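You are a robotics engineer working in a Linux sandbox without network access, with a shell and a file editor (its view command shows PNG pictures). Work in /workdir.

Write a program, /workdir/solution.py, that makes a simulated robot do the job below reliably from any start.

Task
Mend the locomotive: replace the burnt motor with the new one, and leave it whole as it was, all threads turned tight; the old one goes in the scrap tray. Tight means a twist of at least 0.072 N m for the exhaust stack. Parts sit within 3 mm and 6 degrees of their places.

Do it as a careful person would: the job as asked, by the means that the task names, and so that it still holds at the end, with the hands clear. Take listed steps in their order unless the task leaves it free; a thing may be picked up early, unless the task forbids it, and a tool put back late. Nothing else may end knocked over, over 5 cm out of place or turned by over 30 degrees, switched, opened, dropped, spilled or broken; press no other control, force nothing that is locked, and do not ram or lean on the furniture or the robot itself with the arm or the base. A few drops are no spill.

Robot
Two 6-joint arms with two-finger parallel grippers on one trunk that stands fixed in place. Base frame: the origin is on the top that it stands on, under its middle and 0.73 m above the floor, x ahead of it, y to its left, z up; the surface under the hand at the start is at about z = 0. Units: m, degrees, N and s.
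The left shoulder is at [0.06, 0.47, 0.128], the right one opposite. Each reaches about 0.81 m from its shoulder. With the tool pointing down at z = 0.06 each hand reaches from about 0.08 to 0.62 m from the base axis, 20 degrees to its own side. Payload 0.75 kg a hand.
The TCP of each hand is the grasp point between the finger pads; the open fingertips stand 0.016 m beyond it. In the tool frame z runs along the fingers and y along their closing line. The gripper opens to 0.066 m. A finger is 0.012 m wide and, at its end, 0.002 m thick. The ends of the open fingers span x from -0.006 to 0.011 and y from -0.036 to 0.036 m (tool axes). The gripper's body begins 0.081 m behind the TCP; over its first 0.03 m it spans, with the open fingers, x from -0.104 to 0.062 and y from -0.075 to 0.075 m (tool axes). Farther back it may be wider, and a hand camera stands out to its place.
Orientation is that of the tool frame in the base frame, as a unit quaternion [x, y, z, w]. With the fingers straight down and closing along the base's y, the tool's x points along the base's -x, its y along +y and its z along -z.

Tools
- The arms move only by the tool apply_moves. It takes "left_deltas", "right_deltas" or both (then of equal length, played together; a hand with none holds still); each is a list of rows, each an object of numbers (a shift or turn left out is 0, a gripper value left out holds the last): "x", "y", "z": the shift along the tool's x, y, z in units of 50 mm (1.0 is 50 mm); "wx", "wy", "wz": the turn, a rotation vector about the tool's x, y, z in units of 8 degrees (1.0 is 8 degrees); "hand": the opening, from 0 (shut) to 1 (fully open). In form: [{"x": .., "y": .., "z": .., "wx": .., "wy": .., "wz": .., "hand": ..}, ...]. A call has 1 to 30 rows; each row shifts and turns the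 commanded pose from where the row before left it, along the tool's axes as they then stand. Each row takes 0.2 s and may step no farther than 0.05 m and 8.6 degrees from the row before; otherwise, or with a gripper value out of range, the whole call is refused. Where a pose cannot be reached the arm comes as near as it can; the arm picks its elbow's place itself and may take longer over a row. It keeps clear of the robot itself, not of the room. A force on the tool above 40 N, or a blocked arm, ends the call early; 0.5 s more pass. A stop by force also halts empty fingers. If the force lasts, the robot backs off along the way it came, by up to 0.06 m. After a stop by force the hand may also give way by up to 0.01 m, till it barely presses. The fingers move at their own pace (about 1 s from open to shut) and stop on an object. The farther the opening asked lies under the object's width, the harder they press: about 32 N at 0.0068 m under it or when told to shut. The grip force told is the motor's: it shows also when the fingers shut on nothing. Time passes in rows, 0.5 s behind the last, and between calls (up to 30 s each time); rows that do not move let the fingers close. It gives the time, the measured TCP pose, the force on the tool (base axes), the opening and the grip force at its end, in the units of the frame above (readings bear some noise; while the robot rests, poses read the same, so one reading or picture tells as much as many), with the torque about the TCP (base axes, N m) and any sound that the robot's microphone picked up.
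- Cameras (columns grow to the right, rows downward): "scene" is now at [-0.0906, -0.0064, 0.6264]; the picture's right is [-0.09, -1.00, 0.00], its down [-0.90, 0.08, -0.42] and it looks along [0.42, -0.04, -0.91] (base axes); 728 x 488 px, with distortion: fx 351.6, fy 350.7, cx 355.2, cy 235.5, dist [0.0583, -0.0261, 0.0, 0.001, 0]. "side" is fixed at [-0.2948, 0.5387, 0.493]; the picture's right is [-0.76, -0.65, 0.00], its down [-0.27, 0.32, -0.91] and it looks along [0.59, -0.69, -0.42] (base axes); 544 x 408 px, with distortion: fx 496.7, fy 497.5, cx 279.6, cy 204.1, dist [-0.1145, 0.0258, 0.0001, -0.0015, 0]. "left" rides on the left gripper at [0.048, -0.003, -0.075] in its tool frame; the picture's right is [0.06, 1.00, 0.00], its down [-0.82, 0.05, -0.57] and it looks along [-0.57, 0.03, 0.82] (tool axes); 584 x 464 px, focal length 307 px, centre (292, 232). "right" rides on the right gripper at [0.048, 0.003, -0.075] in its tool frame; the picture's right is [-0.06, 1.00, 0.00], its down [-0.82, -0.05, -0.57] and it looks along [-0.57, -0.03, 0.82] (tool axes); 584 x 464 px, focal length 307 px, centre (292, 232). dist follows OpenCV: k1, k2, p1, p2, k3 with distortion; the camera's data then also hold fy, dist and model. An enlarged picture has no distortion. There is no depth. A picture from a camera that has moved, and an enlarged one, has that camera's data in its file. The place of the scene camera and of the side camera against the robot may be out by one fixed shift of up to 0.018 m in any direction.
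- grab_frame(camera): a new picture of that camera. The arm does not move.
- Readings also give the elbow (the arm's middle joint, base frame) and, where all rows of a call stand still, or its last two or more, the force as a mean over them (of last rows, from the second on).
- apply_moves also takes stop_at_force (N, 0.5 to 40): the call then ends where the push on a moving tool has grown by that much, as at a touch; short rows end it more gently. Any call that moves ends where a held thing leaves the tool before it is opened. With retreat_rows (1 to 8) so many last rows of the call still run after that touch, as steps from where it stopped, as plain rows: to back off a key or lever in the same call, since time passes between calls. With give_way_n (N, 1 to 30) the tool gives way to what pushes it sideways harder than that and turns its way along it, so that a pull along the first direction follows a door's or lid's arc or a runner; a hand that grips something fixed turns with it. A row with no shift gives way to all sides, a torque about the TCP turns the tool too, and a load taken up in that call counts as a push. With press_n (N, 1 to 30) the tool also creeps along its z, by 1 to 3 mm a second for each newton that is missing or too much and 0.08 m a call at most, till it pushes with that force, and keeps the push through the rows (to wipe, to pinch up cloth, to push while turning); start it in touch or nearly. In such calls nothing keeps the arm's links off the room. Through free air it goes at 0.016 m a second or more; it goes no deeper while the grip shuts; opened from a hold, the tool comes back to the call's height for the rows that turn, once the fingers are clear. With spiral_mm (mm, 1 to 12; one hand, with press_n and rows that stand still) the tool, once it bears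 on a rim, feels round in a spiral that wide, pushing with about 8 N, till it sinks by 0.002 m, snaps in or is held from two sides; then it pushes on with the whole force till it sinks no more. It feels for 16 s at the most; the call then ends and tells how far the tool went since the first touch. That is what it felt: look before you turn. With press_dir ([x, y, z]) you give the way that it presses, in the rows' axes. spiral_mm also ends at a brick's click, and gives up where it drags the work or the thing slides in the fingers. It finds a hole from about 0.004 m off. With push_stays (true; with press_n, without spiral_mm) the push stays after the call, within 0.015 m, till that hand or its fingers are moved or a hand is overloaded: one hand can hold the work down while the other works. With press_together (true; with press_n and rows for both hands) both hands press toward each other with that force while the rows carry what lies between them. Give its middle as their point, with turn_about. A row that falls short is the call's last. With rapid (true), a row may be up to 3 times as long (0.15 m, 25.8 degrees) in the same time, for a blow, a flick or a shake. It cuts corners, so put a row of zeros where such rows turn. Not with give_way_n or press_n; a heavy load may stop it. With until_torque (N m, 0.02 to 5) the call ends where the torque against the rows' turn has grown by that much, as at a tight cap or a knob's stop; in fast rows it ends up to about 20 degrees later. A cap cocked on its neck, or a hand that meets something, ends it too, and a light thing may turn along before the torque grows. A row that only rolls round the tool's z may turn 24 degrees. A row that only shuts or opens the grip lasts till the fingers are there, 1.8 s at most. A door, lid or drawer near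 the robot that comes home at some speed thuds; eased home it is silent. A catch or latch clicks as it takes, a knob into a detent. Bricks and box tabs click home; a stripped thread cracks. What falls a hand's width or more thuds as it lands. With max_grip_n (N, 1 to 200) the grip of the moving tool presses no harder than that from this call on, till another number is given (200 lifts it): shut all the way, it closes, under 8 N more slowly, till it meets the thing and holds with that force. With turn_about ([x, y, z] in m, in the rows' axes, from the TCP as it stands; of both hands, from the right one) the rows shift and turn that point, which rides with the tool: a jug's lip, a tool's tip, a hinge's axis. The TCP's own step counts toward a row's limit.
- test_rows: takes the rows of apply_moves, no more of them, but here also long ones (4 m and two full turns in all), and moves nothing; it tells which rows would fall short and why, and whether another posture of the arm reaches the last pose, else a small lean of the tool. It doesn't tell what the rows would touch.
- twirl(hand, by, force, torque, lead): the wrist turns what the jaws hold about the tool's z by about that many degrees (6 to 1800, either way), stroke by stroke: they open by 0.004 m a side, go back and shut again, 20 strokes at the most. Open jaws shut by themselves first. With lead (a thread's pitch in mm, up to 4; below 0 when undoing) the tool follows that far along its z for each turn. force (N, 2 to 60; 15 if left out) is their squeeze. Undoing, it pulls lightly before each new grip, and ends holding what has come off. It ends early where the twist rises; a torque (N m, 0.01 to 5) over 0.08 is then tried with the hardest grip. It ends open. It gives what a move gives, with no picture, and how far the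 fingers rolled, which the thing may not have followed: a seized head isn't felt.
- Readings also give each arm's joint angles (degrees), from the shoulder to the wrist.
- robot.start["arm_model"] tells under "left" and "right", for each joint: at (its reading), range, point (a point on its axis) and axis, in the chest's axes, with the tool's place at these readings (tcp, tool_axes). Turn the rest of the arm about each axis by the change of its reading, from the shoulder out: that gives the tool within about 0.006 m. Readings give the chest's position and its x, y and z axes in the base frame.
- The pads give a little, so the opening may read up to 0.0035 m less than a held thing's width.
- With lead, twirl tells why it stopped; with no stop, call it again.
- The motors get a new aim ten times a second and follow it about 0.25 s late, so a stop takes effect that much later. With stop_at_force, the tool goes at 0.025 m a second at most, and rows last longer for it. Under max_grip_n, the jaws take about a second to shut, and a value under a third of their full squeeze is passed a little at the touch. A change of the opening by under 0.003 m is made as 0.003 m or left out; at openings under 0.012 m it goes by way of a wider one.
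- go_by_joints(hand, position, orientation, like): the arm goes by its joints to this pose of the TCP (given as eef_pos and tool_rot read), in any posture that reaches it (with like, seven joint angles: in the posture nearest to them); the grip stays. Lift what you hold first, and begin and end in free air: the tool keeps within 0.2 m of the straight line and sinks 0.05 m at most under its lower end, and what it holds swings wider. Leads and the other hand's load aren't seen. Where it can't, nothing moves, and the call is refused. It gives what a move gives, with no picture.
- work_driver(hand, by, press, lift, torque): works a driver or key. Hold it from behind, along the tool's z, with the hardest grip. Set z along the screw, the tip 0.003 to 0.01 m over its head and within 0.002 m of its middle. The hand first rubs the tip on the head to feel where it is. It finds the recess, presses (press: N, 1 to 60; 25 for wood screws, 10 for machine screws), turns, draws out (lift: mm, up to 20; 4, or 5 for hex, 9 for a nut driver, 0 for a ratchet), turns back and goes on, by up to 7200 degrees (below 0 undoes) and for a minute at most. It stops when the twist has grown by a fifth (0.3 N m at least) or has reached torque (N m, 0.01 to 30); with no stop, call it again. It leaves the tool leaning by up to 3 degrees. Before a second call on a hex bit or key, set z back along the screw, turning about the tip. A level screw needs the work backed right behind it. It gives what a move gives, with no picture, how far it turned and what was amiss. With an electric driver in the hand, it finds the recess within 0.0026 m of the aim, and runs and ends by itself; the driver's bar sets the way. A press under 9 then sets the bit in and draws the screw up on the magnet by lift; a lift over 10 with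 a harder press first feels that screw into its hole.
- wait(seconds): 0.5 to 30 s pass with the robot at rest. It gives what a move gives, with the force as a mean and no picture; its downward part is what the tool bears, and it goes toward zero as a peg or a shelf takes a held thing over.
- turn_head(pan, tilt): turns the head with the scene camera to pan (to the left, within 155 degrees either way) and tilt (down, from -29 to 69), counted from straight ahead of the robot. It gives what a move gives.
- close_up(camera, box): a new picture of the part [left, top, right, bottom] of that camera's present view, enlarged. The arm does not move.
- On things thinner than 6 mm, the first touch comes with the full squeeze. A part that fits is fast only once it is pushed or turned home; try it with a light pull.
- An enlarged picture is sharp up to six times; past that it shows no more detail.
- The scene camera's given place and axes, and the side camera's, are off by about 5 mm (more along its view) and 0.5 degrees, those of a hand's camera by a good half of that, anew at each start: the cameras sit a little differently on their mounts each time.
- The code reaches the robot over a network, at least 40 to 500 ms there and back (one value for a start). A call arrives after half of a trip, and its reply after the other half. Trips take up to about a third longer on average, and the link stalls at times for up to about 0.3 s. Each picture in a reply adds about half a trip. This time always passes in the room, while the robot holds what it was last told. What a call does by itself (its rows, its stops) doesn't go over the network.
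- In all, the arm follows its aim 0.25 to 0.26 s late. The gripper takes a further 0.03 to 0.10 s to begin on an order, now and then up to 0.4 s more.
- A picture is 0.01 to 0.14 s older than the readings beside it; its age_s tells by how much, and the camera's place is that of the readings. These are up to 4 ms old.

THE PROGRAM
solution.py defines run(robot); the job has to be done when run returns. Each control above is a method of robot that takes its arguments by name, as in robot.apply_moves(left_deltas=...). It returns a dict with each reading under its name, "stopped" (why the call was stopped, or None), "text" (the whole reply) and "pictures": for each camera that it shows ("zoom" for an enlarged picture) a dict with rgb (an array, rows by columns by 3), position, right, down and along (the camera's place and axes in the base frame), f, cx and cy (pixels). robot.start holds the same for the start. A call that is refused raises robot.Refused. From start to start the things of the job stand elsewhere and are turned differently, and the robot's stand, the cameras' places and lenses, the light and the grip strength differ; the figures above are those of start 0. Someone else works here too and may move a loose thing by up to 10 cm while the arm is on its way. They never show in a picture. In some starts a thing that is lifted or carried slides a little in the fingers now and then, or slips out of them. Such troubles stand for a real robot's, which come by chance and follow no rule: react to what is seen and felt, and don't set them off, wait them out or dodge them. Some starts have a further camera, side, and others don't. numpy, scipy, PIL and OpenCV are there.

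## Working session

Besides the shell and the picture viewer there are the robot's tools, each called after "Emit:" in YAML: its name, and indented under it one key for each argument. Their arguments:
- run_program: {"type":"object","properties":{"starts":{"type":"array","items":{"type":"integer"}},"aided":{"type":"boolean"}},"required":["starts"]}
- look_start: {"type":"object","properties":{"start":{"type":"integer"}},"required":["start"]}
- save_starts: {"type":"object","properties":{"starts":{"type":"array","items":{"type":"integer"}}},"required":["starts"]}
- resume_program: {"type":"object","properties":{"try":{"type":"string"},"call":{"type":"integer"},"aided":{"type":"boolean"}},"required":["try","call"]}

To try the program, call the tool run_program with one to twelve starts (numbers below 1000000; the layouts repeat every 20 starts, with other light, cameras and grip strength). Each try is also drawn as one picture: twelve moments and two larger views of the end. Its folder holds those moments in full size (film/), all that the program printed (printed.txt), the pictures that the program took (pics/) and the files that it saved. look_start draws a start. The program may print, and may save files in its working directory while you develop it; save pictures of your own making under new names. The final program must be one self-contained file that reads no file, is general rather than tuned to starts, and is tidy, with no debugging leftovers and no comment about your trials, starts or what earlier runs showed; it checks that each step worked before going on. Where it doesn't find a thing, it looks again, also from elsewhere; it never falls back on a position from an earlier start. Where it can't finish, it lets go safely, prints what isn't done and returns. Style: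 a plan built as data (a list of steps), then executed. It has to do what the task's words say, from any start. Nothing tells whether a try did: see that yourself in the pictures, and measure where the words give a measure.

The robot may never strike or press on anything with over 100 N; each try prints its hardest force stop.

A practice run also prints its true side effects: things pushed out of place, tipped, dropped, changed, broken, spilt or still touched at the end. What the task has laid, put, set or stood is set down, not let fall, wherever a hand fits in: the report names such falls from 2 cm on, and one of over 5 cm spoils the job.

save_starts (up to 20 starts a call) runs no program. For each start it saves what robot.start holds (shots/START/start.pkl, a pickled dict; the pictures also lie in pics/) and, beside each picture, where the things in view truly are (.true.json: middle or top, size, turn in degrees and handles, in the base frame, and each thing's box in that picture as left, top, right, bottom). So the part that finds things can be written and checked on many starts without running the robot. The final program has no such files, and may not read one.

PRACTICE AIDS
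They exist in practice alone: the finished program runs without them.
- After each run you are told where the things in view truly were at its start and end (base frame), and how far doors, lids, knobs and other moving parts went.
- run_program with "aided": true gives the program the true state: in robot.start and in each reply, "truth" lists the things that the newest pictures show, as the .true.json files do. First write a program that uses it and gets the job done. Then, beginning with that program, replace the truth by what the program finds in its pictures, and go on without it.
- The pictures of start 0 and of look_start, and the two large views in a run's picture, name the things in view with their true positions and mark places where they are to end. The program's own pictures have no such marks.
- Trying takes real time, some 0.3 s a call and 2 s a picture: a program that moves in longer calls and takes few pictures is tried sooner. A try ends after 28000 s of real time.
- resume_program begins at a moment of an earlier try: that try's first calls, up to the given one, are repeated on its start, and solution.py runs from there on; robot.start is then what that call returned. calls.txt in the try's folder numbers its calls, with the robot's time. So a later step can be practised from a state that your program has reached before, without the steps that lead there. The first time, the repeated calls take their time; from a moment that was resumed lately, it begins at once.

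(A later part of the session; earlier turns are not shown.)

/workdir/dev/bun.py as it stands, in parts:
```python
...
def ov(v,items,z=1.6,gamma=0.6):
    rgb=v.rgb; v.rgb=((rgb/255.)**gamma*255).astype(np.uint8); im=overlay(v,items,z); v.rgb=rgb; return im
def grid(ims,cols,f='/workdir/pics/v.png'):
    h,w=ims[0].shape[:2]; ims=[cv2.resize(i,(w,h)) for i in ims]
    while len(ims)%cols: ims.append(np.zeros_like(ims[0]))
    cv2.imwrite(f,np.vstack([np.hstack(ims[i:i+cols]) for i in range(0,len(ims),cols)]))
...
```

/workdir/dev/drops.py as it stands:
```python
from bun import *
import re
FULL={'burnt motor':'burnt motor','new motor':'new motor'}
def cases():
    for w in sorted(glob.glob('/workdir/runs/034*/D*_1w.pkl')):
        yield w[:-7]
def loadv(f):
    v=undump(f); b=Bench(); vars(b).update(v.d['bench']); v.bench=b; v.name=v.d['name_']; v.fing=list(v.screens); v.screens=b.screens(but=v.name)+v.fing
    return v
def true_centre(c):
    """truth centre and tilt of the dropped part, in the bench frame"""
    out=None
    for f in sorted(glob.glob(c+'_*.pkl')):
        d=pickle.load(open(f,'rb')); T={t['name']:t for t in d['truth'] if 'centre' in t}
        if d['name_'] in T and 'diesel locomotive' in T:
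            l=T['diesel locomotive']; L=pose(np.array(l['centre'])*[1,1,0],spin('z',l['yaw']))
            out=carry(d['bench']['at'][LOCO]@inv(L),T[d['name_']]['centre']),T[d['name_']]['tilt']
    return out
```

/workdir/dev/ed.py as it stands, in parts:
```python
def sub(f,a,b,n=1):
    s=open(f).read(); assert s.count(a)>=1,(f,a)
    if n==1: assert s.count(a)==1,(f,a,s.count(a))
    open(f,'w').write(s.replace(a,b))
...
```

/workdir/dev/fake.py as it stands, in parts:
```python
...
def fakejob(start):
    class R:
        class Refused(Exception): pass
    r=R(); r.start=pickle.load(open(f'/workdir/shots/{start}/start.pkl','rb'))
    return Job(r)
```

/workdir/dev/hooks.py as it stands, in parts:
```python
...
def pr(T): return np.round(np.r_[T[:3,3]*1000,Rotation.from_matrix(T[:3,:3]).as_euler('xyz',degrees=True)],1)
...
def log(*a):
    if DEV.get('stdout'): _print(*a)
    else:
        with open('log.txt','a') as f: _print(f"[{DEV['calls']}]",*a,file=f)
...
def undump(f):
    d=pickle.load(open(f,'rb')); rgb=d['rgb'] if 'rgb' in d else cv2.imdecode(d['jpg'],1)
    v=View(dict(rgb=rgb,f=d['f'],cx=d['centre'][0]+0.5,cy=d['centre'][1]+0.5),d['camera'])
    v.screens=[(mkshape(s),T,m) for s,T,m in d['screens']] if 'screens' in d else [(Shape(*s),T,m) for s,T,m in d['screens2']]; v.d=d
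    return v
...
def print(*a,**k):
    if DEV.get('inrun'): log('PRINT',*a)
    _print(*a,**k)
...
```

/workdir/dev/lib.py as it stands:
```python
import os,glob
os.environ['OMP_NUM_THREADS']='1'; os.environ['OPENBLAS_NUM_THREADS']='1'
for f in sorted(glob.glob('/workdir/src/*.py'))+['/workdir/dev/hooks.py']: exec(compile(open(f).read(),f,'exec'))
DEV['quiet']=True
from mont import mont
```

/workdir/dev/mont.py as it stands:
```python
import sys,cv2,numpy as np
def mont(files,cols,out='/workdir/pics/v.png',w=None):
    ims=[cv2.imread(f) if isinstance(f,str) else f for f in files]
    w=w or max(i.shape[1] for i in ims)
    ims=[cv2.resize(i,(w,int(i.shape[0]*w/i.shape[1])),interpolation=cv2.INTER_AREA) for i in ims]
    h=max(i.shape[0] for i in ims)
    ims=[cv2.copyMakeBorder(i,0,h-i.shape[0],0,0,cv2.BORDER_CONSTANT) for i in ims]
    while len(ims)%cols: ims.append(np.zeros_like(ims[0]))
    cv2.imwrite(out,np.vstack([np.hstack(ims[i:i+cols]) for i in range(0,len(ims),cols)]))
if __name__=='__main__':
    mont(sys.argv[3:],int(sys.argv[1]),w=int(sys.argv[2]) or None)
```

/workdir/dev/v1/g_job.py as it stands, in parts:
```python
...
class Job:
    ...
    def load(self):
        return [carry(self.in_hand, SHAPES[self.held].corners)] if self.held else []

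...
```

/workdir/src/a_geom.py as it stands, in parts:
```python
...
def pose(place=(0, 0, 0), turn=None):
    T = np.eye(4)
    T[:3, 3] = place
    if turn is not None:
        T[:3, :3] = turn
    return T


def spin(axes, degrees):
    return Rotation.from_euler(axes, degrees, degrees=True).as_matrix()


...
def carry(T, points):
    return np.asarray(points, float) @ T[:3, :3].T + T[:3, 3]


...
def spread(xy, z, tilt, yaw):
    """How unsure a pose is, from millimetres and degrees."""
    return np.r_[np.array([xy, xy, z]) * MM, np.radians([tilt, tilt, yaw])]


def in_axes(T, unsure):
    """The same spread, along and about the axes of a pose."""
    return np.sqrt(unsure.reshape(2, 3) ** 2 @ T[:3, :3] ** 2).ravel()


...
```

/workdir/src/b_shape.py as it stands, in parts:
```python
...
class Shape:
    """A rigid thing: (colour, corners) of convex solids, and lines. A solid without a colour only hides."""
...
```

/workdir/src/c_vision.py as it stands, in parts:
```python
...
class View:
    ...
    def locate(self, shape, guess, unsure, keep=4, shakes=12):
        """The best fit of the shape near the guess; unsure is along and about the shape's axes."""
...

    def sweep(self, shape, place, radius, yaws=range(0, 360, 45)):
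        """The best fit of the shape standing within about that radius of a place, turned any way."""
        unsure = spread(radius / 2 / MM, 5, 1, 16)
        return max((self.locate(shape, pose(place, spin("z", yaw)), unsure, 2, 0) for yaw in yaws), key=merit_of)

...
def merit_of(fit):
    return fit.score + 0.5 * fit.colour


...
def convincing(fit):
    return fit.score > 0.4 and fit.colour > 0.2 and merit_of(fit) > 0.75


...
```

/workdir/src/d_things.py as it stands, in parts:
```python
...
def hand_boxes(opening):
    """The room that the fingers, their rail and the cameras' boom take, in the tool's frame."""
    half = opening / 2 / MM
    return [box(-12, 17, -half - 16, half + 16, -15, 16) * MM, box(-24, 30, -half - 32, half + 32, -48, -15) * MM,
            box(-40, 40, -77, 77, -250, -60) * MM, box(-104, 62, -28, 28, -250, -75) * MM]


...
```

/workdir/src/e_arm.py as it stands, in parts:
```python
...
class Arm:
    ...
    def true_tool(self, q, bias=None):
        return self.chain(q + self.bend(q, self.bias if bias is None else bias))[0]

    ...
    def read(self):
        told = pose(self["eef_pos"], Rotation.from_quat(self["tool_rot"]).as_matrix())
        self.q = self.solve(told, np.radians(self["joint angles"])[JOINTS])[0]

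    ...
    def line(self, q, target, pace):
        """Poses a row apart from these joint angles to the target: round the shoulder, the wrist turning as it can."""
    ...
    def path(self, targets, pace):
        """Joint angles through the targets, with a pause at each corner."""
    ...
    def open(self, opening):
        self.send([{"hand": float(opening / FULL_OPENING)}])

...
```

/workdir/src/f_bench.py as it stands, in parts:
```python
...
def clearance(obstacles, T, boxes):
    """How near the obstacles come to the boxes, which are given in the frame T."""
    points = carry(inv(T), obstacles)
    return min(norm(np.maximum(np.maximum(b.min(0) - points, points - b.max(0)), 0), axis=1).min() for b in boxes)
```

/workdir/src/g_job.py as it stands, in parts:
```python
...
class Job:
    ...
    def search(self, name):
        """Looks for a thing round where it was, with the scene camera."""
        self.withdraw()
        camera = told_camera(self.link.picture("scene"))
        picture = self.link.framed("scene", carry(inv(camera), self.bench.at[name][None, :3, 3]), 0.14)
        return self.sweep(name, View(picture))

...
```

```bash
cd /workdir/dev; cat t44.py; cat fake.py; cat ed.py; cat bun.py | head -40; cat mk.sh drop.py inj.py; python - <<'EOF'
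from bun import *
ims=[]
for k in range(3):
    v=undump(f'/workdir/runs/035_start5/H08_{k}.pkl'); d=v.d
    ims.append(ov(v,[(Shape(*d['shape']),d['fit'][0])],1.0,0.7))
grid(ims,3)
EOF
```

```text
from fake import *
import sys
res={**pickle.load(open('/tmp/st0.pkl','rb')),**pickle.load(open('/tmp/st1.pkl','rb'))}
ims=[]
for key in ('11/D01','7/D01','11/D04'):
    c='/workdir/runs/034_start'+key
    v=loadv(c+'_1w.pkl'); name=v.name; job=fakejob(key.split('/')[0]); job.bench=b=v.bench; shape=SHAPES[name]; T=res[c]; b.put(name,T)
    ims.append(ov(v,[(shape,T)]+[(s,A) for s,A,_ in b.screens(name)],1.2))
    print(key,pr(inv(b.at[LOCO])@T),job.arms[0].span(T))
    fine=b.things(2.5*MM,name); ob=np.vstack([fine[norm(fine-T[:3,3],axis=1)<0.09],b.obstacles(but=name)]); ob=ob[ob[:,2]>0.012]
    out=[]
    for cost,lie,grip in ways_to_take(name,T):
        at=lie@grip.pose; o=way_out(at,carry(lie,shape.corners))
        r=[hand(opening_for(grip.width)).distance(carry(inv(shifted(at,*s)),ob)) for s in (0*o,0.3*o,0.6*o,o,o+0.04*Z)]
        out.append((min(r),cost,grip.width,dn(at),np.array(r)*1000,at))
    out.sort(key=lambda o:-o[0])
    for o in out[:5]: print('  ',round(o[0]*1000,1),round(o[1],1),o[2],o[3],o[4],job.arms[0].reaches(o[5]),round(job.arms[0].elbow_room(ob,o[5]),3))
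grid(ims,3)
from drops import *
def fakejob(start):
    class R:
        class Refused(Exception): pass
    r=R(); r.start=pickle.load(open(f'/workdir/shots/{start}/start.pkl','rb'))
    return Job(r)
def sub(f,a,b,n=1):
    s=open(f).read(); assert s.count(a)>=1,(f,a)
    if n==1: assert s.count(a)==1,(f,a,s.count(a))
    open(f,'w').write(s.replace(a,b))
def between(f,a,b,new):
    s=open(f).read(); assert s.count(a)==1,(f,a,s.count(a)); i=s.index(a); j=s.index(b,i) if b else len(s)
    open(f,'w').write(s[:i]+new+s[j:])
A,B,C,D,E,F,G=['/workdir/src/'+n for n in 'a_geom.py b_shape.py c_vision.py d_things.py e_arm.py f_bench.py g_job.py'.split()]
from lib import *
def epts(m,eye,step):
    front=np.r_[m.planes[:,:3]@eye+m.planes[:,3]>0,True]
    a,b=front[m.edges[:,2]],front[m.edges[:,3]]
    edges=m.edges[(a!=b)|(a&b&m.sharp)]
    A,B=m.corners[edges[:,0]],m.corners[edges[:,1]]
    length=norm(unit(A-eye)-unit(B-eye),axis=1)/step+1e-9
    ends=np.cumsum(length); u=np.arange(0.5,length.sum()); k=np.searchsorted(ends,u)
    t=1-(ends[k]-u)/length[k]
    return edges[k,:2],t,A[k]+(B-A)[k]*t[:,None],unit(B-A)[k]
def bundle(geom,par,free,views,radii,sig=3.0):
    par=dict(par); nf=len(free); N=nf+6*len(views)
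    flat=lambda g: np.vstack([p for _,p in g[0]]+list(g[1]))*MM
    for R in radii:
        cache={}; st=[]
        for i,o in enumerate(views):
            a=o.get('args',())
            if a not in cache:
                m=Shape(*geom(par,*a)); cache[a]=(m,[(flat(geom({**par,k:par[k]+0.01},*a))-m.corners)/0.01 for k in free])
            m,dV=cache[a]; v,T=o['v'],o['T']; o['m']=m
            e,t,P,D=epts(m,carry(inv(T),v.camera[:3,3]),3/v.f); ok=v.shows(m,T,P); e,t,P,D=e[ok],t[ok],P[ok],D[ok]
            L=inv(v.camera)@T; C=carry(L,P); uv=v.pixels(C); n=unit(v.pixels(carry(L,P+0.1*MM*D))-uv)[:,::-1]*[-1,1]
            d,w=v.nearest_edges(uv,n,R); r=-d
            g=np.c_[n*v.f/C[:,2:],-(n*C[:,:2]).sum(1)*v.f/C[:,2]**2]@L[:3,:3]
            J=np.zeros((len(e),N)); k=nf+6*i; J[:,k:k+6]=np.c_[g,np.cross(P,g)]
            for j in range(nf): J[:,j]=((dV[j][e[:,0]]*(1-t[:,None])+dV[j][e[:,1]]*t[:,None])*g).sum(1)
            st.append((J,r,w)); good=(w>0.3)&(abs(r)<1); o['q']=(round(good.mean(),2),round(float(np.sqrt(np.mean(r[good]**2))),2))
        J,r,w=[np.concatenate(x) for x in zip(*st)]; x=np.zeros(N)
        pri=np.r_[np.full(nf,1/sig**2),np.concatenate([np.repeat(1/np.array(o.get('prior',(0.01,0.1)))**2,3) for o in views])]
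        for it in range(6):
            rr=r+J@x; sg=max(0.6,R*0.4*0.85**it); W=w/(1+(rr/sg)**2)**2/(sg*sg*4)
            H=J.T@(J*W[:,None])+np.diag(pri); x=-np.linalg.solve(H,J.T@(W*r))
        for j,k in enumerate(free): par[k]+=x[j]
        for i,o in enumerate(views): o['T']=o['T']@twist(x[nf+6*i:nf+6*i+6])
    sd=np.sqrt(np.diag(inv(H)))
    print(', '.join(f'{k}={par[k]:.2f}({sd[j]:.2f})' for j,k in enumerate(free))); print([tuple(map(float,o['q'])) for o in views])
    return par
def ov(v,items,z=1.6,gamma=0.6):
    rgb=v.rgb; v.rgb=((rgb/255.)**gamma*255).astype(np.uint8); im=overlay(v,items,z); v.rgb=rgb; return im
def grid(ims,cols,f='/workdir/pics/v.png'):
#!/bin/bash
cd /workdir; cat src/*.py dev/hooks.py "$@" > solution.py; python3 -m py_compile solution.py

# ---- injected drops
RNG=np.random.default_rng()
_send=Arm.send
def _send2(self,rows,**o):
    job=DEV.get('job')
    if job and job.held and DEV.get('drop') is not None and self is job.arm:
        for k,r in enumerate(rows):
            DEV['drop']-=50*norm([r.get('x',0),r.get('y',0),r.get('z',0)])
            if DEV['drop']<=0:
                DEV['drop']=None; name=job.held
                rows=[dict(r) for r in rows[:k+3]]; rows[k]['hand']=1.0 if self.width>0.04 else float((self.width+0.025)/FULL_OPENING)
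                _send(self,rows+[STILL]*2); _send(self,[{'hand':0.0},STILL]); self.aim=self.q
                DEV['drops']=DEV.get('drops',0)+1
                log('INJECTED',name,pr(self.tool@job.in_hand),'w',self.width)
                return 'the held thing left the tool'
    return _send(self,rows,**o)
Arm.send=_send2
_attempt=attempt
DEV['when']=sorted(RNG.choice([2,3,4,5,6,7,8,9,10,11],2,replace=False))
def attempt(job,title,*a):
    k=[e[0] for e in PLAN].index(title)
    if k in DEV['when']: DEV['drop']=RNG.uniform(12,300); log('WILL DROP after',round(DEV['drop']))
    return _attempt(job,title,*a)
```

View /workdir/pics/v.png

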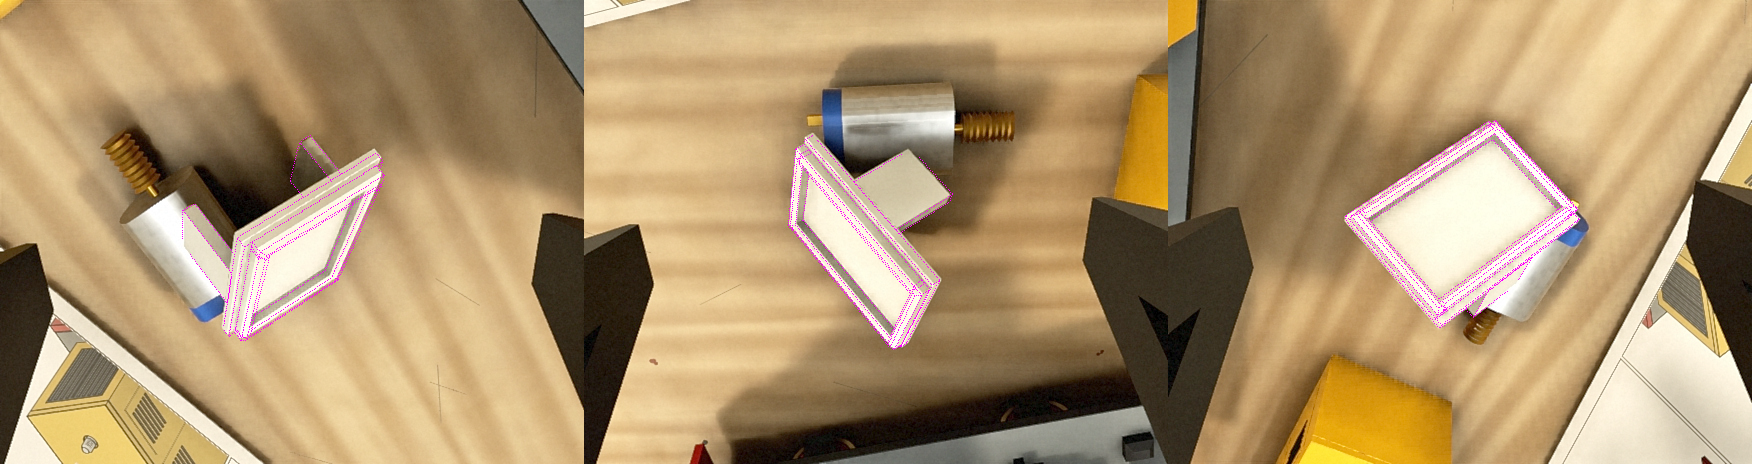

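```bash
cd /workdir; python - <<'EOF'
import json,glob
for k in range(20):
    d=json.load(open(glob.glob(f'shots/{k}/pics/*scene*.true.json')[0]))
    L=d if isinstance(d,list) else d.get('things',d)
    for t in L:
        if 'leaflet' in t['name']: print(k,{a:b for a,b in t.items() if a not in('name',)})
EOF
cat runs/035_start0/printed.txt | tail -20; ls runs/035_start0/film; grep -n "spot \|STEP" runs/035_start0/log.txt | cut -c1-120
```

```text
0 {'centre': [0.469, -0.071, 0.133], 'size': [0.42, 0.193, 0.265], 'yaw': -86.0, 'tilt': 0, 'foot_top_z': [0.0, 0.265], 'box': [239, -21, 484, 168]}
2 {'centre': [0.426, -0.097, 0.133], 'size': [0.42, 0.193, 0.265], 'yaw': -89.0, 'tilt': 0, 'foot_top_z': [0.0, 0.265], 'box': [154, -11, 396, 195]}
3 {'centre': [0.611, -0.073, 0.133], 'size': [0.42, 0.193, 0.265], 'yaw': -93.0, 'tilt': 0, 'foot_top_z': [0.0, 0.265], 'box': [283, 14, 458, 153]}
4 {'centre': [0.573, 0.086, 0.133], 'size': [0.42, 0.193, 0.265], 'yaw': -84.0, 'tilt': 0, 'foot_top_z': [0.0, 0.265], 'box': [235, -21, 453, 132]}
6 {'centre': [0.557, -0.1, 0.133], 'size': [0.42, 0.193, 0.265], 'yaw': -85.0, 'tilt': 0, 'foot_top_z': [0.0, 0.265], 'box': [196, -22, 406, 176]}
8 {'centre': [0.459, -0.131, 0.133], 'size': [0.42, 0.193, 0.265], 'yaw': -91.0, 'tilt': 0, 'foot_top_z': [0.0, 0.265], 'box': [243, 37, 434, 208]}
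9 {'centre': [0.496, -0.15, 0.133], 'size': [0.42, 0.193, 0.265], 'yaw': -94.0, 'tilt': 0, 'foot_top_z': [0.0, 0.265], 'box': [286, -22, 543, 110]}
10 {'centre': [0.597, 0.02, 0.133], 'size': [0.42, 0.193, 0.265], 'yaw': -88.0, 'tilt': 0, 'foot_top_z': [0.0, 0.265], 'box': [265, 36, 453, 171]}
11 {'centre': [0.557, 0.036, 0.133], 'size': [0.42, 0.193, 0.265], 'yaw': -91.0, 'tilt': 0, 'foot_top_z': [0.0, 0.265], 'box': [201, 9, 447, 179]}
12 {'centre': [0.624, -0.107, 0.133], 'size': [0.42, 0.193, 0.265], 'yaw': -88.0, 'tilt': 0, 'foot_top_z': [0.0, 0.265], 'box': [269, 45, 447, 187]}
13 {'centre': [0.618, -0.072, 0.133], 'size': [0.42, 0.193, 0.265], 'yaw': -90.0, 'tilt': 0, 'foot_top_z': [0.0, 0.265], 'box': [282, 59, 477, 198]}
14 {'centre': [0.573, -0.08, 0.133], 'size': [0.42, 0.193, 0.265], 'yaw': -99.0, 'tilt': 0, 'foot_top_z': [0.0, 0.265], 'box': [290, 15, 492, 183]}
15 {'centre': [0.563, -0.082, 0.133], 'size': [0.42, 0.193, 0.265], 'yaw': -108.0, 'tilt': 0, 'foot_top_z': [0.0, 0.265], 'box': [235, -21, 466, 145]}
16 {'centre': [0.506, 0.027, 0.133], 'size': [0.42, 0.193, 0.265], 'yaw': -93.0, 'tilt': 0, 'foot_top_z': [0.0, 0.265], 'box': [198, 89, 403, 238]}
17 {'centre': [0.595, 0.011, 0.133], 'size': [0.42, 0.193, 0.265], 'yaw': -96.0, 'tilt': 0, 'foot_top_z': [0.0, 0.265], 'box': [285, -10, 494, 164]}
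19 {'centre': [0.575, -0.012, 0.133], 'size': [0.42, 0.193, 0.265], 'yaw': -92.0, 'tilt': 0, 'foot_top_z': [0.0, 0.265], 'box': [168, -21, 401, 129]}
Trying to fit the new motor: the right hand was stopped: the held thing left the tool.
Trying to press the motor clip home: the right hand was stopped: the held thing left the tool.
DONE
00_0s.png
01_33s.png
02_87s.png
03_134s.png
04_218s.png
05_316s.png
06_498s.png
07_727s.png
08_919s.png
09_1097s.png
10_1354s.png
11_1535s.png
1:[0] === STEP 0 find the things sim 0.0 real 0 pics 0
7:[5] === STEP 1 put the new motor within reach sim 7.1 real 41 pics 3
32:[27]   spot [  95. -110.    0.    0.    0.  120.]
35:[37] === STEP 2 unscrew the exhaust stack sim 91.6 real 172 pics 12
88:[98]   spot [ 155. -185.    0.    0.    0.   30.]
91:[109] === STEP 3 lift off the bonnet sim 255.8 real 460 pics 23
104:[118]   spot [  80. -230.    0.    0.    0.  -60.]
107:[131] === STEP 4 lift out the battery pack sim 307.8 real 539 pics 26
120:[141]   spot [ 350. -380.    0.    0.    0.  -60.]
123:[156] === STEP 5 pull off the motor clip sim 366.5 real 633 pics 29
140:[173]   spot [ 275. -440.    0.    0.    0.  -60.]
143:[187] === STEP 6 put the burnt motor in the scrap tray sim 433.5 real 763 pics 33
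160:[211] === STEP 7 fit the new motor sim 490.2 real 851 pics 38
193:[251]   spot [ 125. -110.    0.    0.    0.   90.]
209:[275]   spot [ 440. -425.    0.    0.    0.  120.]
237:[321] === STEP 8 press the motor clip home sim 790.6 real 1545 pics 57
275:[377]   spot [ 455. -410.    0.    0.    0.  120.]
309:[431] === STEP 9 fit the battery pack sim 1228.2 real 2512 pics 82
335:[462] === STEP 10 fit the bonnet sim 1293.7 real 2619 pics 88
365:[511] === STEP 11 screw the exhaust stack on tight sim 1379.4 real 2755 pics 95
425:[577] === STEP 12 take the hands away sim 1528.5 real 2995 pics 103
```

View /workdir/runs/035_start0/film.png

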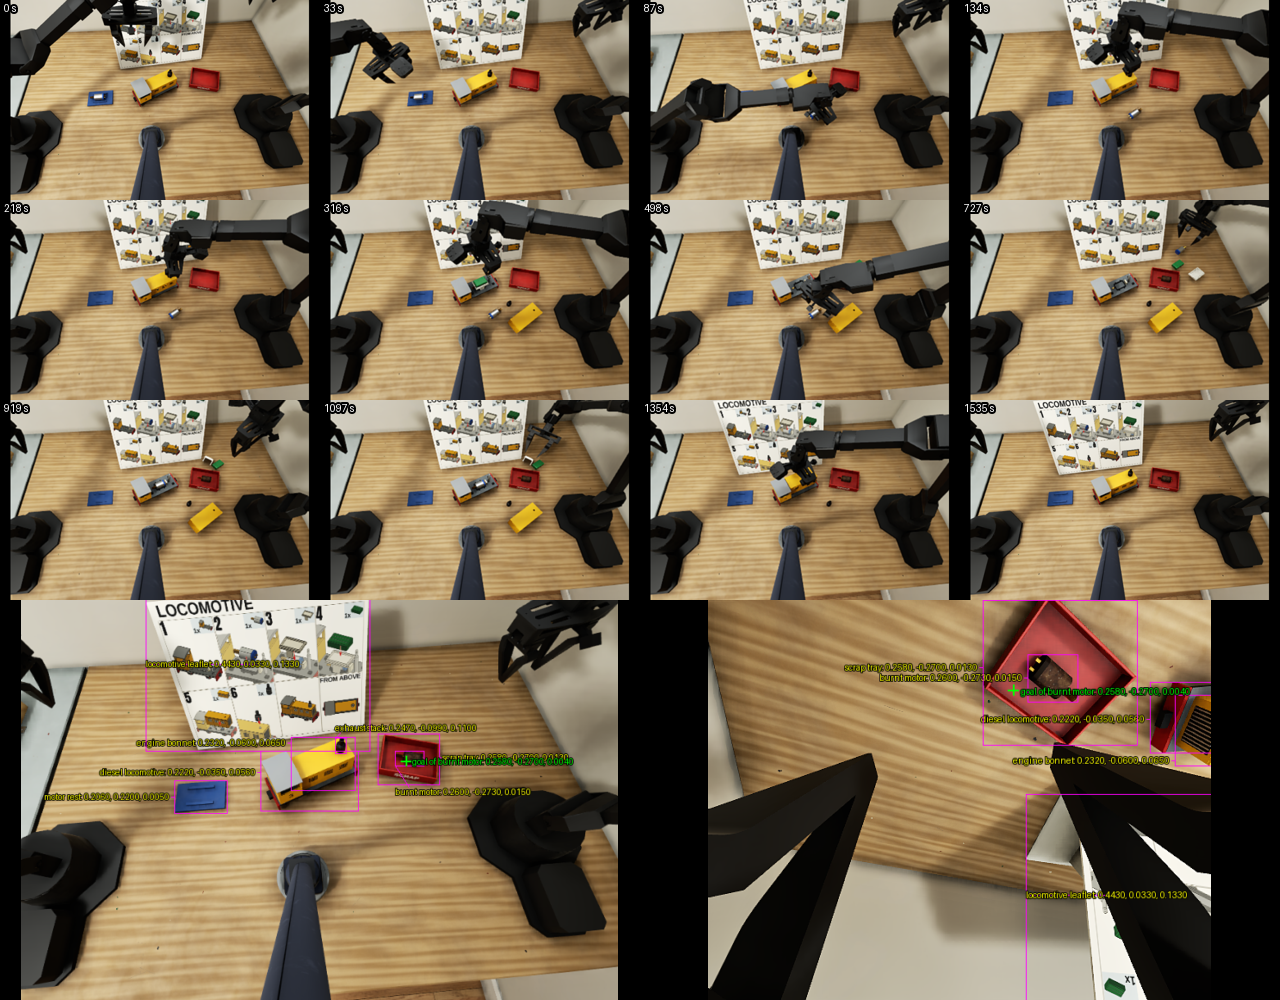

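```bash
cd /workdir/dev; cat > t50.py <<'EOF'
from fake import *
job=fakejob(0); a=job.arms[0]
st=pickle.load(open('/workdir/runs/035_start0/S8.pkl','rb')); vars(job.bench).update(st['bench']); vars(a).update(st['arms'][0])
q0=np.radians([7.6,16,101.3,8.3,66.4,63.1]); q1=np.radians([63.8,15.4,78.1,6.8,87.8,-50.5])
a.q=q0; T1=a.true_tool(q1)
L=pose([0.469,-0.071,0],spin('z',4))
leaf=carry(L,np.array([[-0.0965*(1-z/0.265)*s,y,z] for y in np.arange(-0.21,0.211,0.01) for z in np.arange(0,0.266,0.01) for s in (1,-1)]))
paper=np.vstack([job.bench.paper+[0.36*z,0,z] for z in np.arange(0,0.3,0.03)])
print((job.bench.paper[::4,:2]*1000).round().T)
for T in a.line(q0,T1,0.03): print(pr(T),round(clearance(leaf,T,hand_boxes(0.066))*1000),round(clearance(paper,T,hand_boxes(0.066))*1000))
EOF
python t50.py
```

```text
[[ 665.  665.  635.  505.  400.  400.  395.  395.  390.  390.  385.  385.  380.  380.  375.  425.  625.  665.  665.  665.  665.  665.  665.]
 [-450. -410. -370. -330. -290. -250. -210. -170. -130.  -90.  -50.  -10.   30.   70.  110.  150.  190.  230.  270.  310.  350.  390.  430.]]
[ 453.  -398.5   64.4 -178.3   -1.9  126.8] 42 11
[ 451.5 -383.    69.2 -178.5   -1.9  133.7] 22 2
[ 449.4 -367.5   74.  -178.7   -1.9  140.5] 2 0
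[ 446.6 -352.    78.8 -178.9   -1.9  147.3] 0 0
[ 443.2 -336.6   83.6 -179.1   -1.9  154.2] 0 0
[ 439.2 -321.3   88.4 -179.3   -1.9  161. ] 0 0
[ 434.6 -306.1   93.2 -179.4   -1.8  167.8] 0 0
[ 429.4 -291.    98.  -179.6   -1.7  174.6] 0 0
[ 423.6 -276.1  102.8 -179.7   -1.7 -178.5] 0 0
[ 417.2 -261.3  107.6 -179.9   -1.6 -171.7] 0 0
[ 410.1 -246.8  112.4 -180.    -1.5 -164.9] 0 0
[ 402.5 -232.5  117.2  180.    -1.4 -158.1] 0 0
[ 394.3 -218.4  122.   179.9   -1.3 -151.3] 0 0
[ 385.6 -204.7  126.8  179.8   -1.1 -144.5] 0 0
[ 376.2 -191.2  131.6  179.8   -1.  -137.6] 0 0
[ 366.3 -178.1  136.4  179.8   -0.9 -130.8] 0 10
[ 355.9 -165.3  141.2  179.8   -0.8 -124. ] 10 26
[ 344.9 -152.9  146.   179.8   -0.7 -117.2] 20 37
[ 333.4 -140.9  150.8  179.8   -0.6 -110.4] 31 45
[ 321.4 -129.3  155.6  179.9   -0.6 -103.6] 45 57
[ 308.9 -118.1  160.4  179.9   -0.5  -96.8] 59 72
[ 295.9 -107.4  165.3  180.    -0.4  -90. ] 73 87
[ 282.5  -97.2  170.1 -180.    -0.4  -83.2] 87 100
[ 268.7  -87.4  174.9 -179.9   -0.4  -76.4] 98 113
[ 254.4  -78.2  179.7 -179.8   -0.3  -69.7] 111 124
```

```bash
cd /workdir/dev; cat > t51.py <<'EOF'
from lib import *
import re,sys
jobs=[]
for f in sorted(glob.glob('/workdir/runs/035_start*/log.txt')):
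    L=open(f).read().split('\n')
    for i,l in enumerate(L):
        if 'confirm right' in l and sys.argv[1] in l:
            m=re.search(r'L(\d\d\d)',L[i+2])
            if m: jobs.append((os.path.dirname(f),m.group(1),L[i+2].split('] T')[-1]))
for d,n,t in jobs:
    v=undump(f'{d}/L{n}.pkl'); s=Shape(*v.d['shape']); g=v.d['guess']; out=''
    for u in (spread(1,1.2,0.8,1.5),spread(2,2.5,5,3)):
        r=v.locate(s,g,u); e=abs(carry(r.pose,s.corners)-carry(g,s.corners))
        out+=f' | m={merit_of(r):.2f} {pr(inv(g)@r.pose)} up {((carry(r.pose,s.corners)-carry(g,s.corners))[:,2].max()*1000):.1f}'
    print(d[-7:],n,t[-6:],out,flush=True)
EOF
(python t51.py "new motor" > /tmp/a.txt &  python t51.py clip > /tmp/b.txt; wait); cat /tmp/a.txt /tmp/b.txt
```

```text
_start0 070 y-67t0  | m=1.36 [ 0.6 -0.9  0.6  0.   0.1  0. ] up 0.7 | m=1.34 [ 0.7 -0.9  1.3  0.1  0.2  0. ] up 1.5
_start0 079 y-67t0  | m=1.22 [-0.2  0.2 -0.3 -0.3  0.   0.8] up -0.1 | m=1.22 [-0.2  0.2 -0.3 -0.3  0.   0.8] up -0.1
_start1 062 y-85t0  | m=1.37 [ 0.6  0.6  0.5  0.   0.1 -0. ] up 0.6 | m=1.35 [ 0.8  0.6  1.   0.  -0.3 -0.1] up 1.2
start10 061 -127t0  | m=1.15 [0.6 0.  0.3 0.  0.1 0.1] up 0.3 | m=1.19 [ 1.1 -0.2  2.1 -0.2 -0.2  0.1] up 2.2
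start10 071 -127t0  | m=1.15 [0.6 0.1 0.3 0.  0.  0.1] up 0.3 | m=1.20 [ 1.1 -0.1  2.  -0.1 -0.3  0.1] up 2.2
start11 068 -103t0  | m=1.28 [-0.2 -0.9  0.7  0.   0.   0. ] up 0.7 | m=1.27 [-0.  -0.9  1.2  0.2 -0.   0. ] up 1.3
_start2 057 y-70t0  | m=1.31 [-0.3 -0.1  0.5 -0.  -0.  -0. ] up 0.5 | m=1.31 [-0.2 -0.1  0.8 -0.1 -0.1 -0. ] up 0.9
_start2 065 y-70t0  | m=1.33 [-0.3 -0.1  0.6  0.   0.   0. ] up 0.6 | m=1.34 [-0.2 -0.1  0.8  0.1 -0.   0. ] up 0.8
_start3 071 -115t0  | m=1.29 [-0.1 -0.4  0.6 -0.1  0.   0.2] up 0.7 | m=1.28 [ 0.3 -0.5  1.6 -0.3 -0.4  0.2] up 1.8
_start6 066 y-74t7  | m=1.15 [-0.1  1.   0.8 -0.   0.1  0.2] up 0.9 | m=1.27 [-1.4  1.   3.3 -0.6  4.4  0.1] up 6.4
_start6 085 y-75t7  | m=1.04 [ 0.3  1.   0.5 -0.2  0.1  0.1] up 0.5 | m=1.30 [-1.8  1.1  3.8 -0.4  6.6 -0.2] up 8.3
_start6 104 y-75t7  | m=1.05 [ 0.5  1.1  0.3 -0.1 -0.  -0. ] up 0.3 | m=1.34 [-1.6  1.2  3.6 -0.3  6.4 -0.2] up 8.0
_start6 123 y-75t7  | m=1.04 [ 0.7  1.   0.3 -0.1  0.1  0.1] up 0.4 | m=1.33 [-1.4  1.1  3.6 -0.4  6.4 -0.2] up 8.0
_start7 068 -119t0  | m=1.26 [ 0.6  1.1  0.4 -0.1  0.1  0.1] up 0.5 | m=1.26 [ 0.7  1.1  0.9 -0.4 -0.   0.1] up 1.0
_start7 084 -119t0  | m=1.28 [ 0.5  1.2  0.4 -0.2  0.1  0.1] up 0.4 | m=1.27 [ 0.6  1.1  0.7 -0.4  0.   0.1] up 0.8
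_start9 076 y-99t0  | m=1.27 [ 0.3 -0.7  0.5 -0.1  0.1  0.1] up 0.6 | m=1.28 [ 0.4 -0.8  0.9 -0.5  0.1  0.1] up 1.1
_start0 092 y113t0  | m=1.20 [ 0.2  0.1  0.3 -0.1 -0.   0.1] up 0.4 | m=1.22 [-0.8  0.   0.5 -0.3  3.6  0.2] up 2.5
_start1 074 y-84t0  | m=1.17 [ 0.3 -0.2  0.6 -0.1 -0.1  0.1] up 0.7 | m=1.21 [-0.6 -0.4  0.9 -0.6  3.3  0.1] up 2.8
start10 083 ]y52t0  | m=1.09 [ 0.4  0.   0.7 -0.1 -0.1 -0.1] up 0.7 | m=1.12 [-0.5 -0.1  1.  -0.2  3.2  0. ] up 2.8
start11 080 ]y77t0  | m=1.15 [ 0.2 -0.   0.4 -0.  -0.3  0. ] up 0.6 | m=1.17 [ 0.1 -0.1  0.7 -0.3 -0.1  0. ] up 0.8
_start2 080 y-69t0  | m=1.29 [ 0.1 -0.   0.1 -0.1  0.   0.4] up 0.2 | m=1.29 [ 0.2 -0.2  0.2 -0.4  0.   0.4] up 0.3
_start3 086 -115t0  | m=1.18 [ 0.2 -0.1  0.4 -0.1  0.   0.2] up 0.5 | m=1.20 [-2.8 -0.2 -3.5  0.5  4.  -0.1] up -1.3
_start6 135 y-75t0  | m=1.19 [ 0.2 -0.   0.4  0.1 -0.2 -0.2] up 0.5 | m=1.23 [-0.6  0.1  0.8  0.3  3.2 -0.2] up 2.6
_start6 145 y-75t0  | m=1.21 [ 0.2 -0.1  0.5  0.  -0.2 -0.2] up 0.6 | m=1.26 [-3.3 -0.7 -4.1 -0.   4.6 -0.4] up -1.8
_start6 151 y-75t0  | m=1.21 [ 0.2 -0.1  0.4 -0.1 -0.1 -0.2] up 0.4 | m=1.24 [-0.6 -0.2  0.8 -0.2  3.3 -0.2] up 2.6
_start7 099 -118t0  | m=1.18 [ 0.1  0.1  0.1  0.  -0.1  0.3] up 0.2 | m=1.21 [-0.7 -0.   0.6 -0.2  3.4  0.4] up 2.4
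_start9 088 y-99t0  | m=1.05 [ 0.1  0.   0.3 -0.   0.   0.2] up 0.3 | m=1.10 [-0.9  0.2  0.6  0.3  3.9  0. ] up 2.7
```

```bash
cd /workdir/dev; cat > t52.py <<'EOF'
from lib import *
import re
for f in sorted(glob.glob('/workdir/runs/03[35]_start*/log.txt')):
    out=f.split('/')[3].ljust(12)
    for l in open(f).read().split('STEP 1')[0].split('\n'):
        m=re.search(r' s (\w+) s=(\S+) .* d=\[([^\]]*)\] T\[([^\]]*)\]',l)
        if m and 'BAD' not in l:
            d=np.array(m.group(3).split(),float); t=np.array(m.group(4).split(),float)
            if m.group(1)=='locomot': t[:2]-=0*spin('z',d[5])[:2,0]
            out+=f'  {m.group(1)} {np.r_[d[:2]-t[:2],d[2]].round()}'
    print(out)
EOF
python t52.py
```

```text
033_start1    locomot [0. 2. 2.]  tray [ 4. -6.  2.]  rest [3. 8. 0.]  motor [9. 6. 0.]
033_start10   locomot [ 2. -8.  5.]  tray [  0. -12.   1.]  rest [ 4. -4.  1.]  motor [ 9. -8.  0.]
033_start11   locomot [-4.  2.  7.]  tray [ 2. -3. -1.]  rest [-2.  6. -0.]  motor [ 0. -0.  1.]
033_start13   locomot [16.  6.  1.]  tray [18.  3.  2.]  rest [8. 5. 1.]  motor [12.  1.  2.]
033_start14   locomot [12.  2.  1.]  tray [14. -6.  2.]  rest [21. 11.  2.]  motor [27.  5.  1.]
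033_start15   locomot [ 4. -4.  7.]  tray [ 8. -9.  1.]  rest [ 5. -1.  1.]  motor [ 9. -6.  2.]
033_start2    locomot [14.  1.  4.]  tray [14. -2.  0.]  rest [13.  6.  0.]  motor [17. -0.  2.]
033_start5    locomot [4. 2. 3.]  tray [ 6. -1.  1.]  rest [5. 2. 1.]  motor [ 8. -3.  3.]
033_start6    locomot [7. 0. 4.]  tray [ 9. -6.  1.]  rest [10.  6.  1.]  motor [15.  1.  0.]
033_start7    locomot [-5. -3.  8.]  tray [-2. -8. -1.]  rest [-2.  2.  0.]  motor [ 2. -3. -0.]
033_start8    locomot [ 8. -6.  1.]  tray [  6. -14.   2.]  rest [8. 0. 1.]  motor [11. -5.  1.]
033_start9    locomot [10.  2.  8.]  tray [14. -6.  2.]  rest [14. 10.  1.]  motor [19.  5.  0.]
035_start0    locomot [5. 0. 5.]  tray [ 4. -7.  2.]  rest [7. 8. 1.]  motor [11.  3.  1.]
035_start1    locomot [1. 4. 2.]  tray [ 4. -6.  2.]  rest [3. 8. 0.]  motor [10.  6.  0.]
035_start10   locomot [ 2. -8.  5.]  tray [  0. -12.   1.]  rest [ 4. -5.  1.]  motor [ 9. -8.  1.]
035_start11   locomot [-4.  2.  7.]  tray [ 2. -3. -1.]  rest [-2.  6. -0.]  motor [ 0. -0.  1.]
035_start2    locomot [14.  1.  4.]  tray [14. -2.  0.]  rest [14.  5.  1.]  motor [17. -0.  2.]
035_start3    locomot [11. -1.  5.]  tray [17. -5.  0.]  rest [14.  3.  1.]  motor [22.  1. -0.]
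035_start4    locomot [ 8.  2. -2.]  tray [4. 2. 1.]  rest [5. 3. 1.]  motor [ 8. -1.  2.]
035_start5    locomot [5. 2. 3.]  tray [ 6. -1.  1.]  rest [5. 2. 1.]  motor [ 8. -3.  3.]
035_start6    locomot [7. 0. 4.]  tray [10. -4.  1.]  rest [10.  6.  0.]  motor [15.  1.  0.]
035_start7    locomot [-5. -3.  8.]  tray [-2. -8. -1.]  rest [-2.  2.  0.]  motor [ 2. -3. -0.]
035_start8    locomot [ 8. -6.  0.]  tray [  6. -14.   3.]  rest [7. 0. 0.]  motor [11. -5. -0.]
035_start9    locomot [9. 2. 9.]  tray [14. -6.  2.]  rest [14. 10.  1.]  motor [19.  5.  0.]
```

```bash
cd /workdir/dev; rm -rf v3; mkdir v3; cp ../src/*.py v3/; cat ../src/a_geom.py; cat > e1.py <<'EOF'
from ed import *
# vision: near fit unless a wider one is clearly better
sub(C,'''    def sweep(self, shape, place, radius''','''    def verify(self, shape, guess, unsure, wider):
        """The fit near the guess, unless a wider search finds one that is clearly better."""
        near, far = (self.locate(shape, guess, in_axes(guess, axes)) for axes in (unsure, wider))
        return far if convincing(far) and merit_of(far) > merit_of(near) + 0.07 else near

    def sweep(self, shape, place, radius''')
EOF
grep -n "in_axes" ../src/*.py
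```

```text
"""Mends the toy locomotive: strips it, swaps the motor and builds it up again.

Things are found by fitting wire models to the pictures. Lengths are in metres and angles in
degrees, except that the models are drawn in millimetres and joints are held in radians.
"""
from collections import namedtuple
from functools import cache
from itertools import product

import cv2
import numpy as np
from numpy.linalg import inv, norm
from scipy.ndimage import gaussian_filter, grey_opening, maximum_filter
from scipy.optimize import least_squares
from scipy.spatial import ConvexHull
from scipy.spatial.transform import Rotation

MM = 0.001


class Trouble(Exception):
    """A step did not work."""


# ---------------------------------------------------------------------------------- poses

def pose(place=(0, 0, 0), turn=None):
    T = np.eye(4)
    T[:3, 3] = place
    if turn is not None:
        T[:3, :3] = turn
    return T


def spin(axes, degrees):
    return Rotation.from_euler(axes, degrees, degrees=True).as_matrix()


def swing(start, end):
    """The shortest turn that takes one direction to another."""
    return Rotation.align_vectors([end], [start])[0]


def pointing_down(yaw):
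    """The tool's axes, fingers down, with its camera looking toward the heading yaw."""
    return spin("z", yaw) @ np.diag([-1.0, 1.0, -1.0])


def twist(v):
    return pose(v[:3], Rotation.from_rotvec(v[3:]).as_matrix())


def untwist(T):
    return np.r_[T[:3, 3], Rotation.from_matrix(T[:3, :3]).as_rotvec()]


def carry(T, points):
    return np.asarray(points, float) @ T[:3, :3].T + T[:3, 3]


def shifted(T, x=0.0, y=0.0, z=0.0):
    return pose([x, y, z]) @ T


def heading(T):
    return np.degrees(np.arctan2(T[1, 0], T[0, 0]))


def lean(T):
    return np.degrees(np.arccos(np.clip(T[2, 2], -1, 1)))


def level(T):
    return pose(T[:3, 3], spin("z", heading(T)))


def wrap(degrees):
    return (degrees + 180) % 360 - 180


def gap(A, B):
    """The distance and the angle between two poses."""
    v = untwist(inv(A) @ B)
    return norm(v[:3]), np.degrees(norm(v[3:]))


def blend(A, B, t):
    turn = Rotation.from_matrix(A[:3, :3].T @ B[:3, :3]).as_rotvec()
    return pose(A[:3, 3] + t * (B[:3, 3] - A[:3, 3]), A[:3, :3] @ Rotation.from_rotvec(t * turn).as_matrix())


def spread(xy, z, tilt, yaw):
    """How unsure a pose is, from millimetres and degrees."""
    return np.r_[np.array([xy, xy, z]) * MM, np.radians([tilt, tilt, yaw])]


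def in_axes(T, unsure):
    """The same spread, along and about the axes of a pose."""
    return np.sqrt(unsure.reshape(2, 3) ** 2 @ T[:3, :3] ** 2).ravel()


def first(pair):
    return pair[0]


../src/a_geom.py:97:def in_axes(T, unsure):
../src/g_job.py:92:        return self.note(name, self.screen(view, name).locate(shape, guess, in_axes(guess, unsure)))
../src/g_job.py:262:            near, far = (view.locate(SHAPES[name], self.arm.tool @ self.in_hand, in_axes(self.in_hand, unsure))
```

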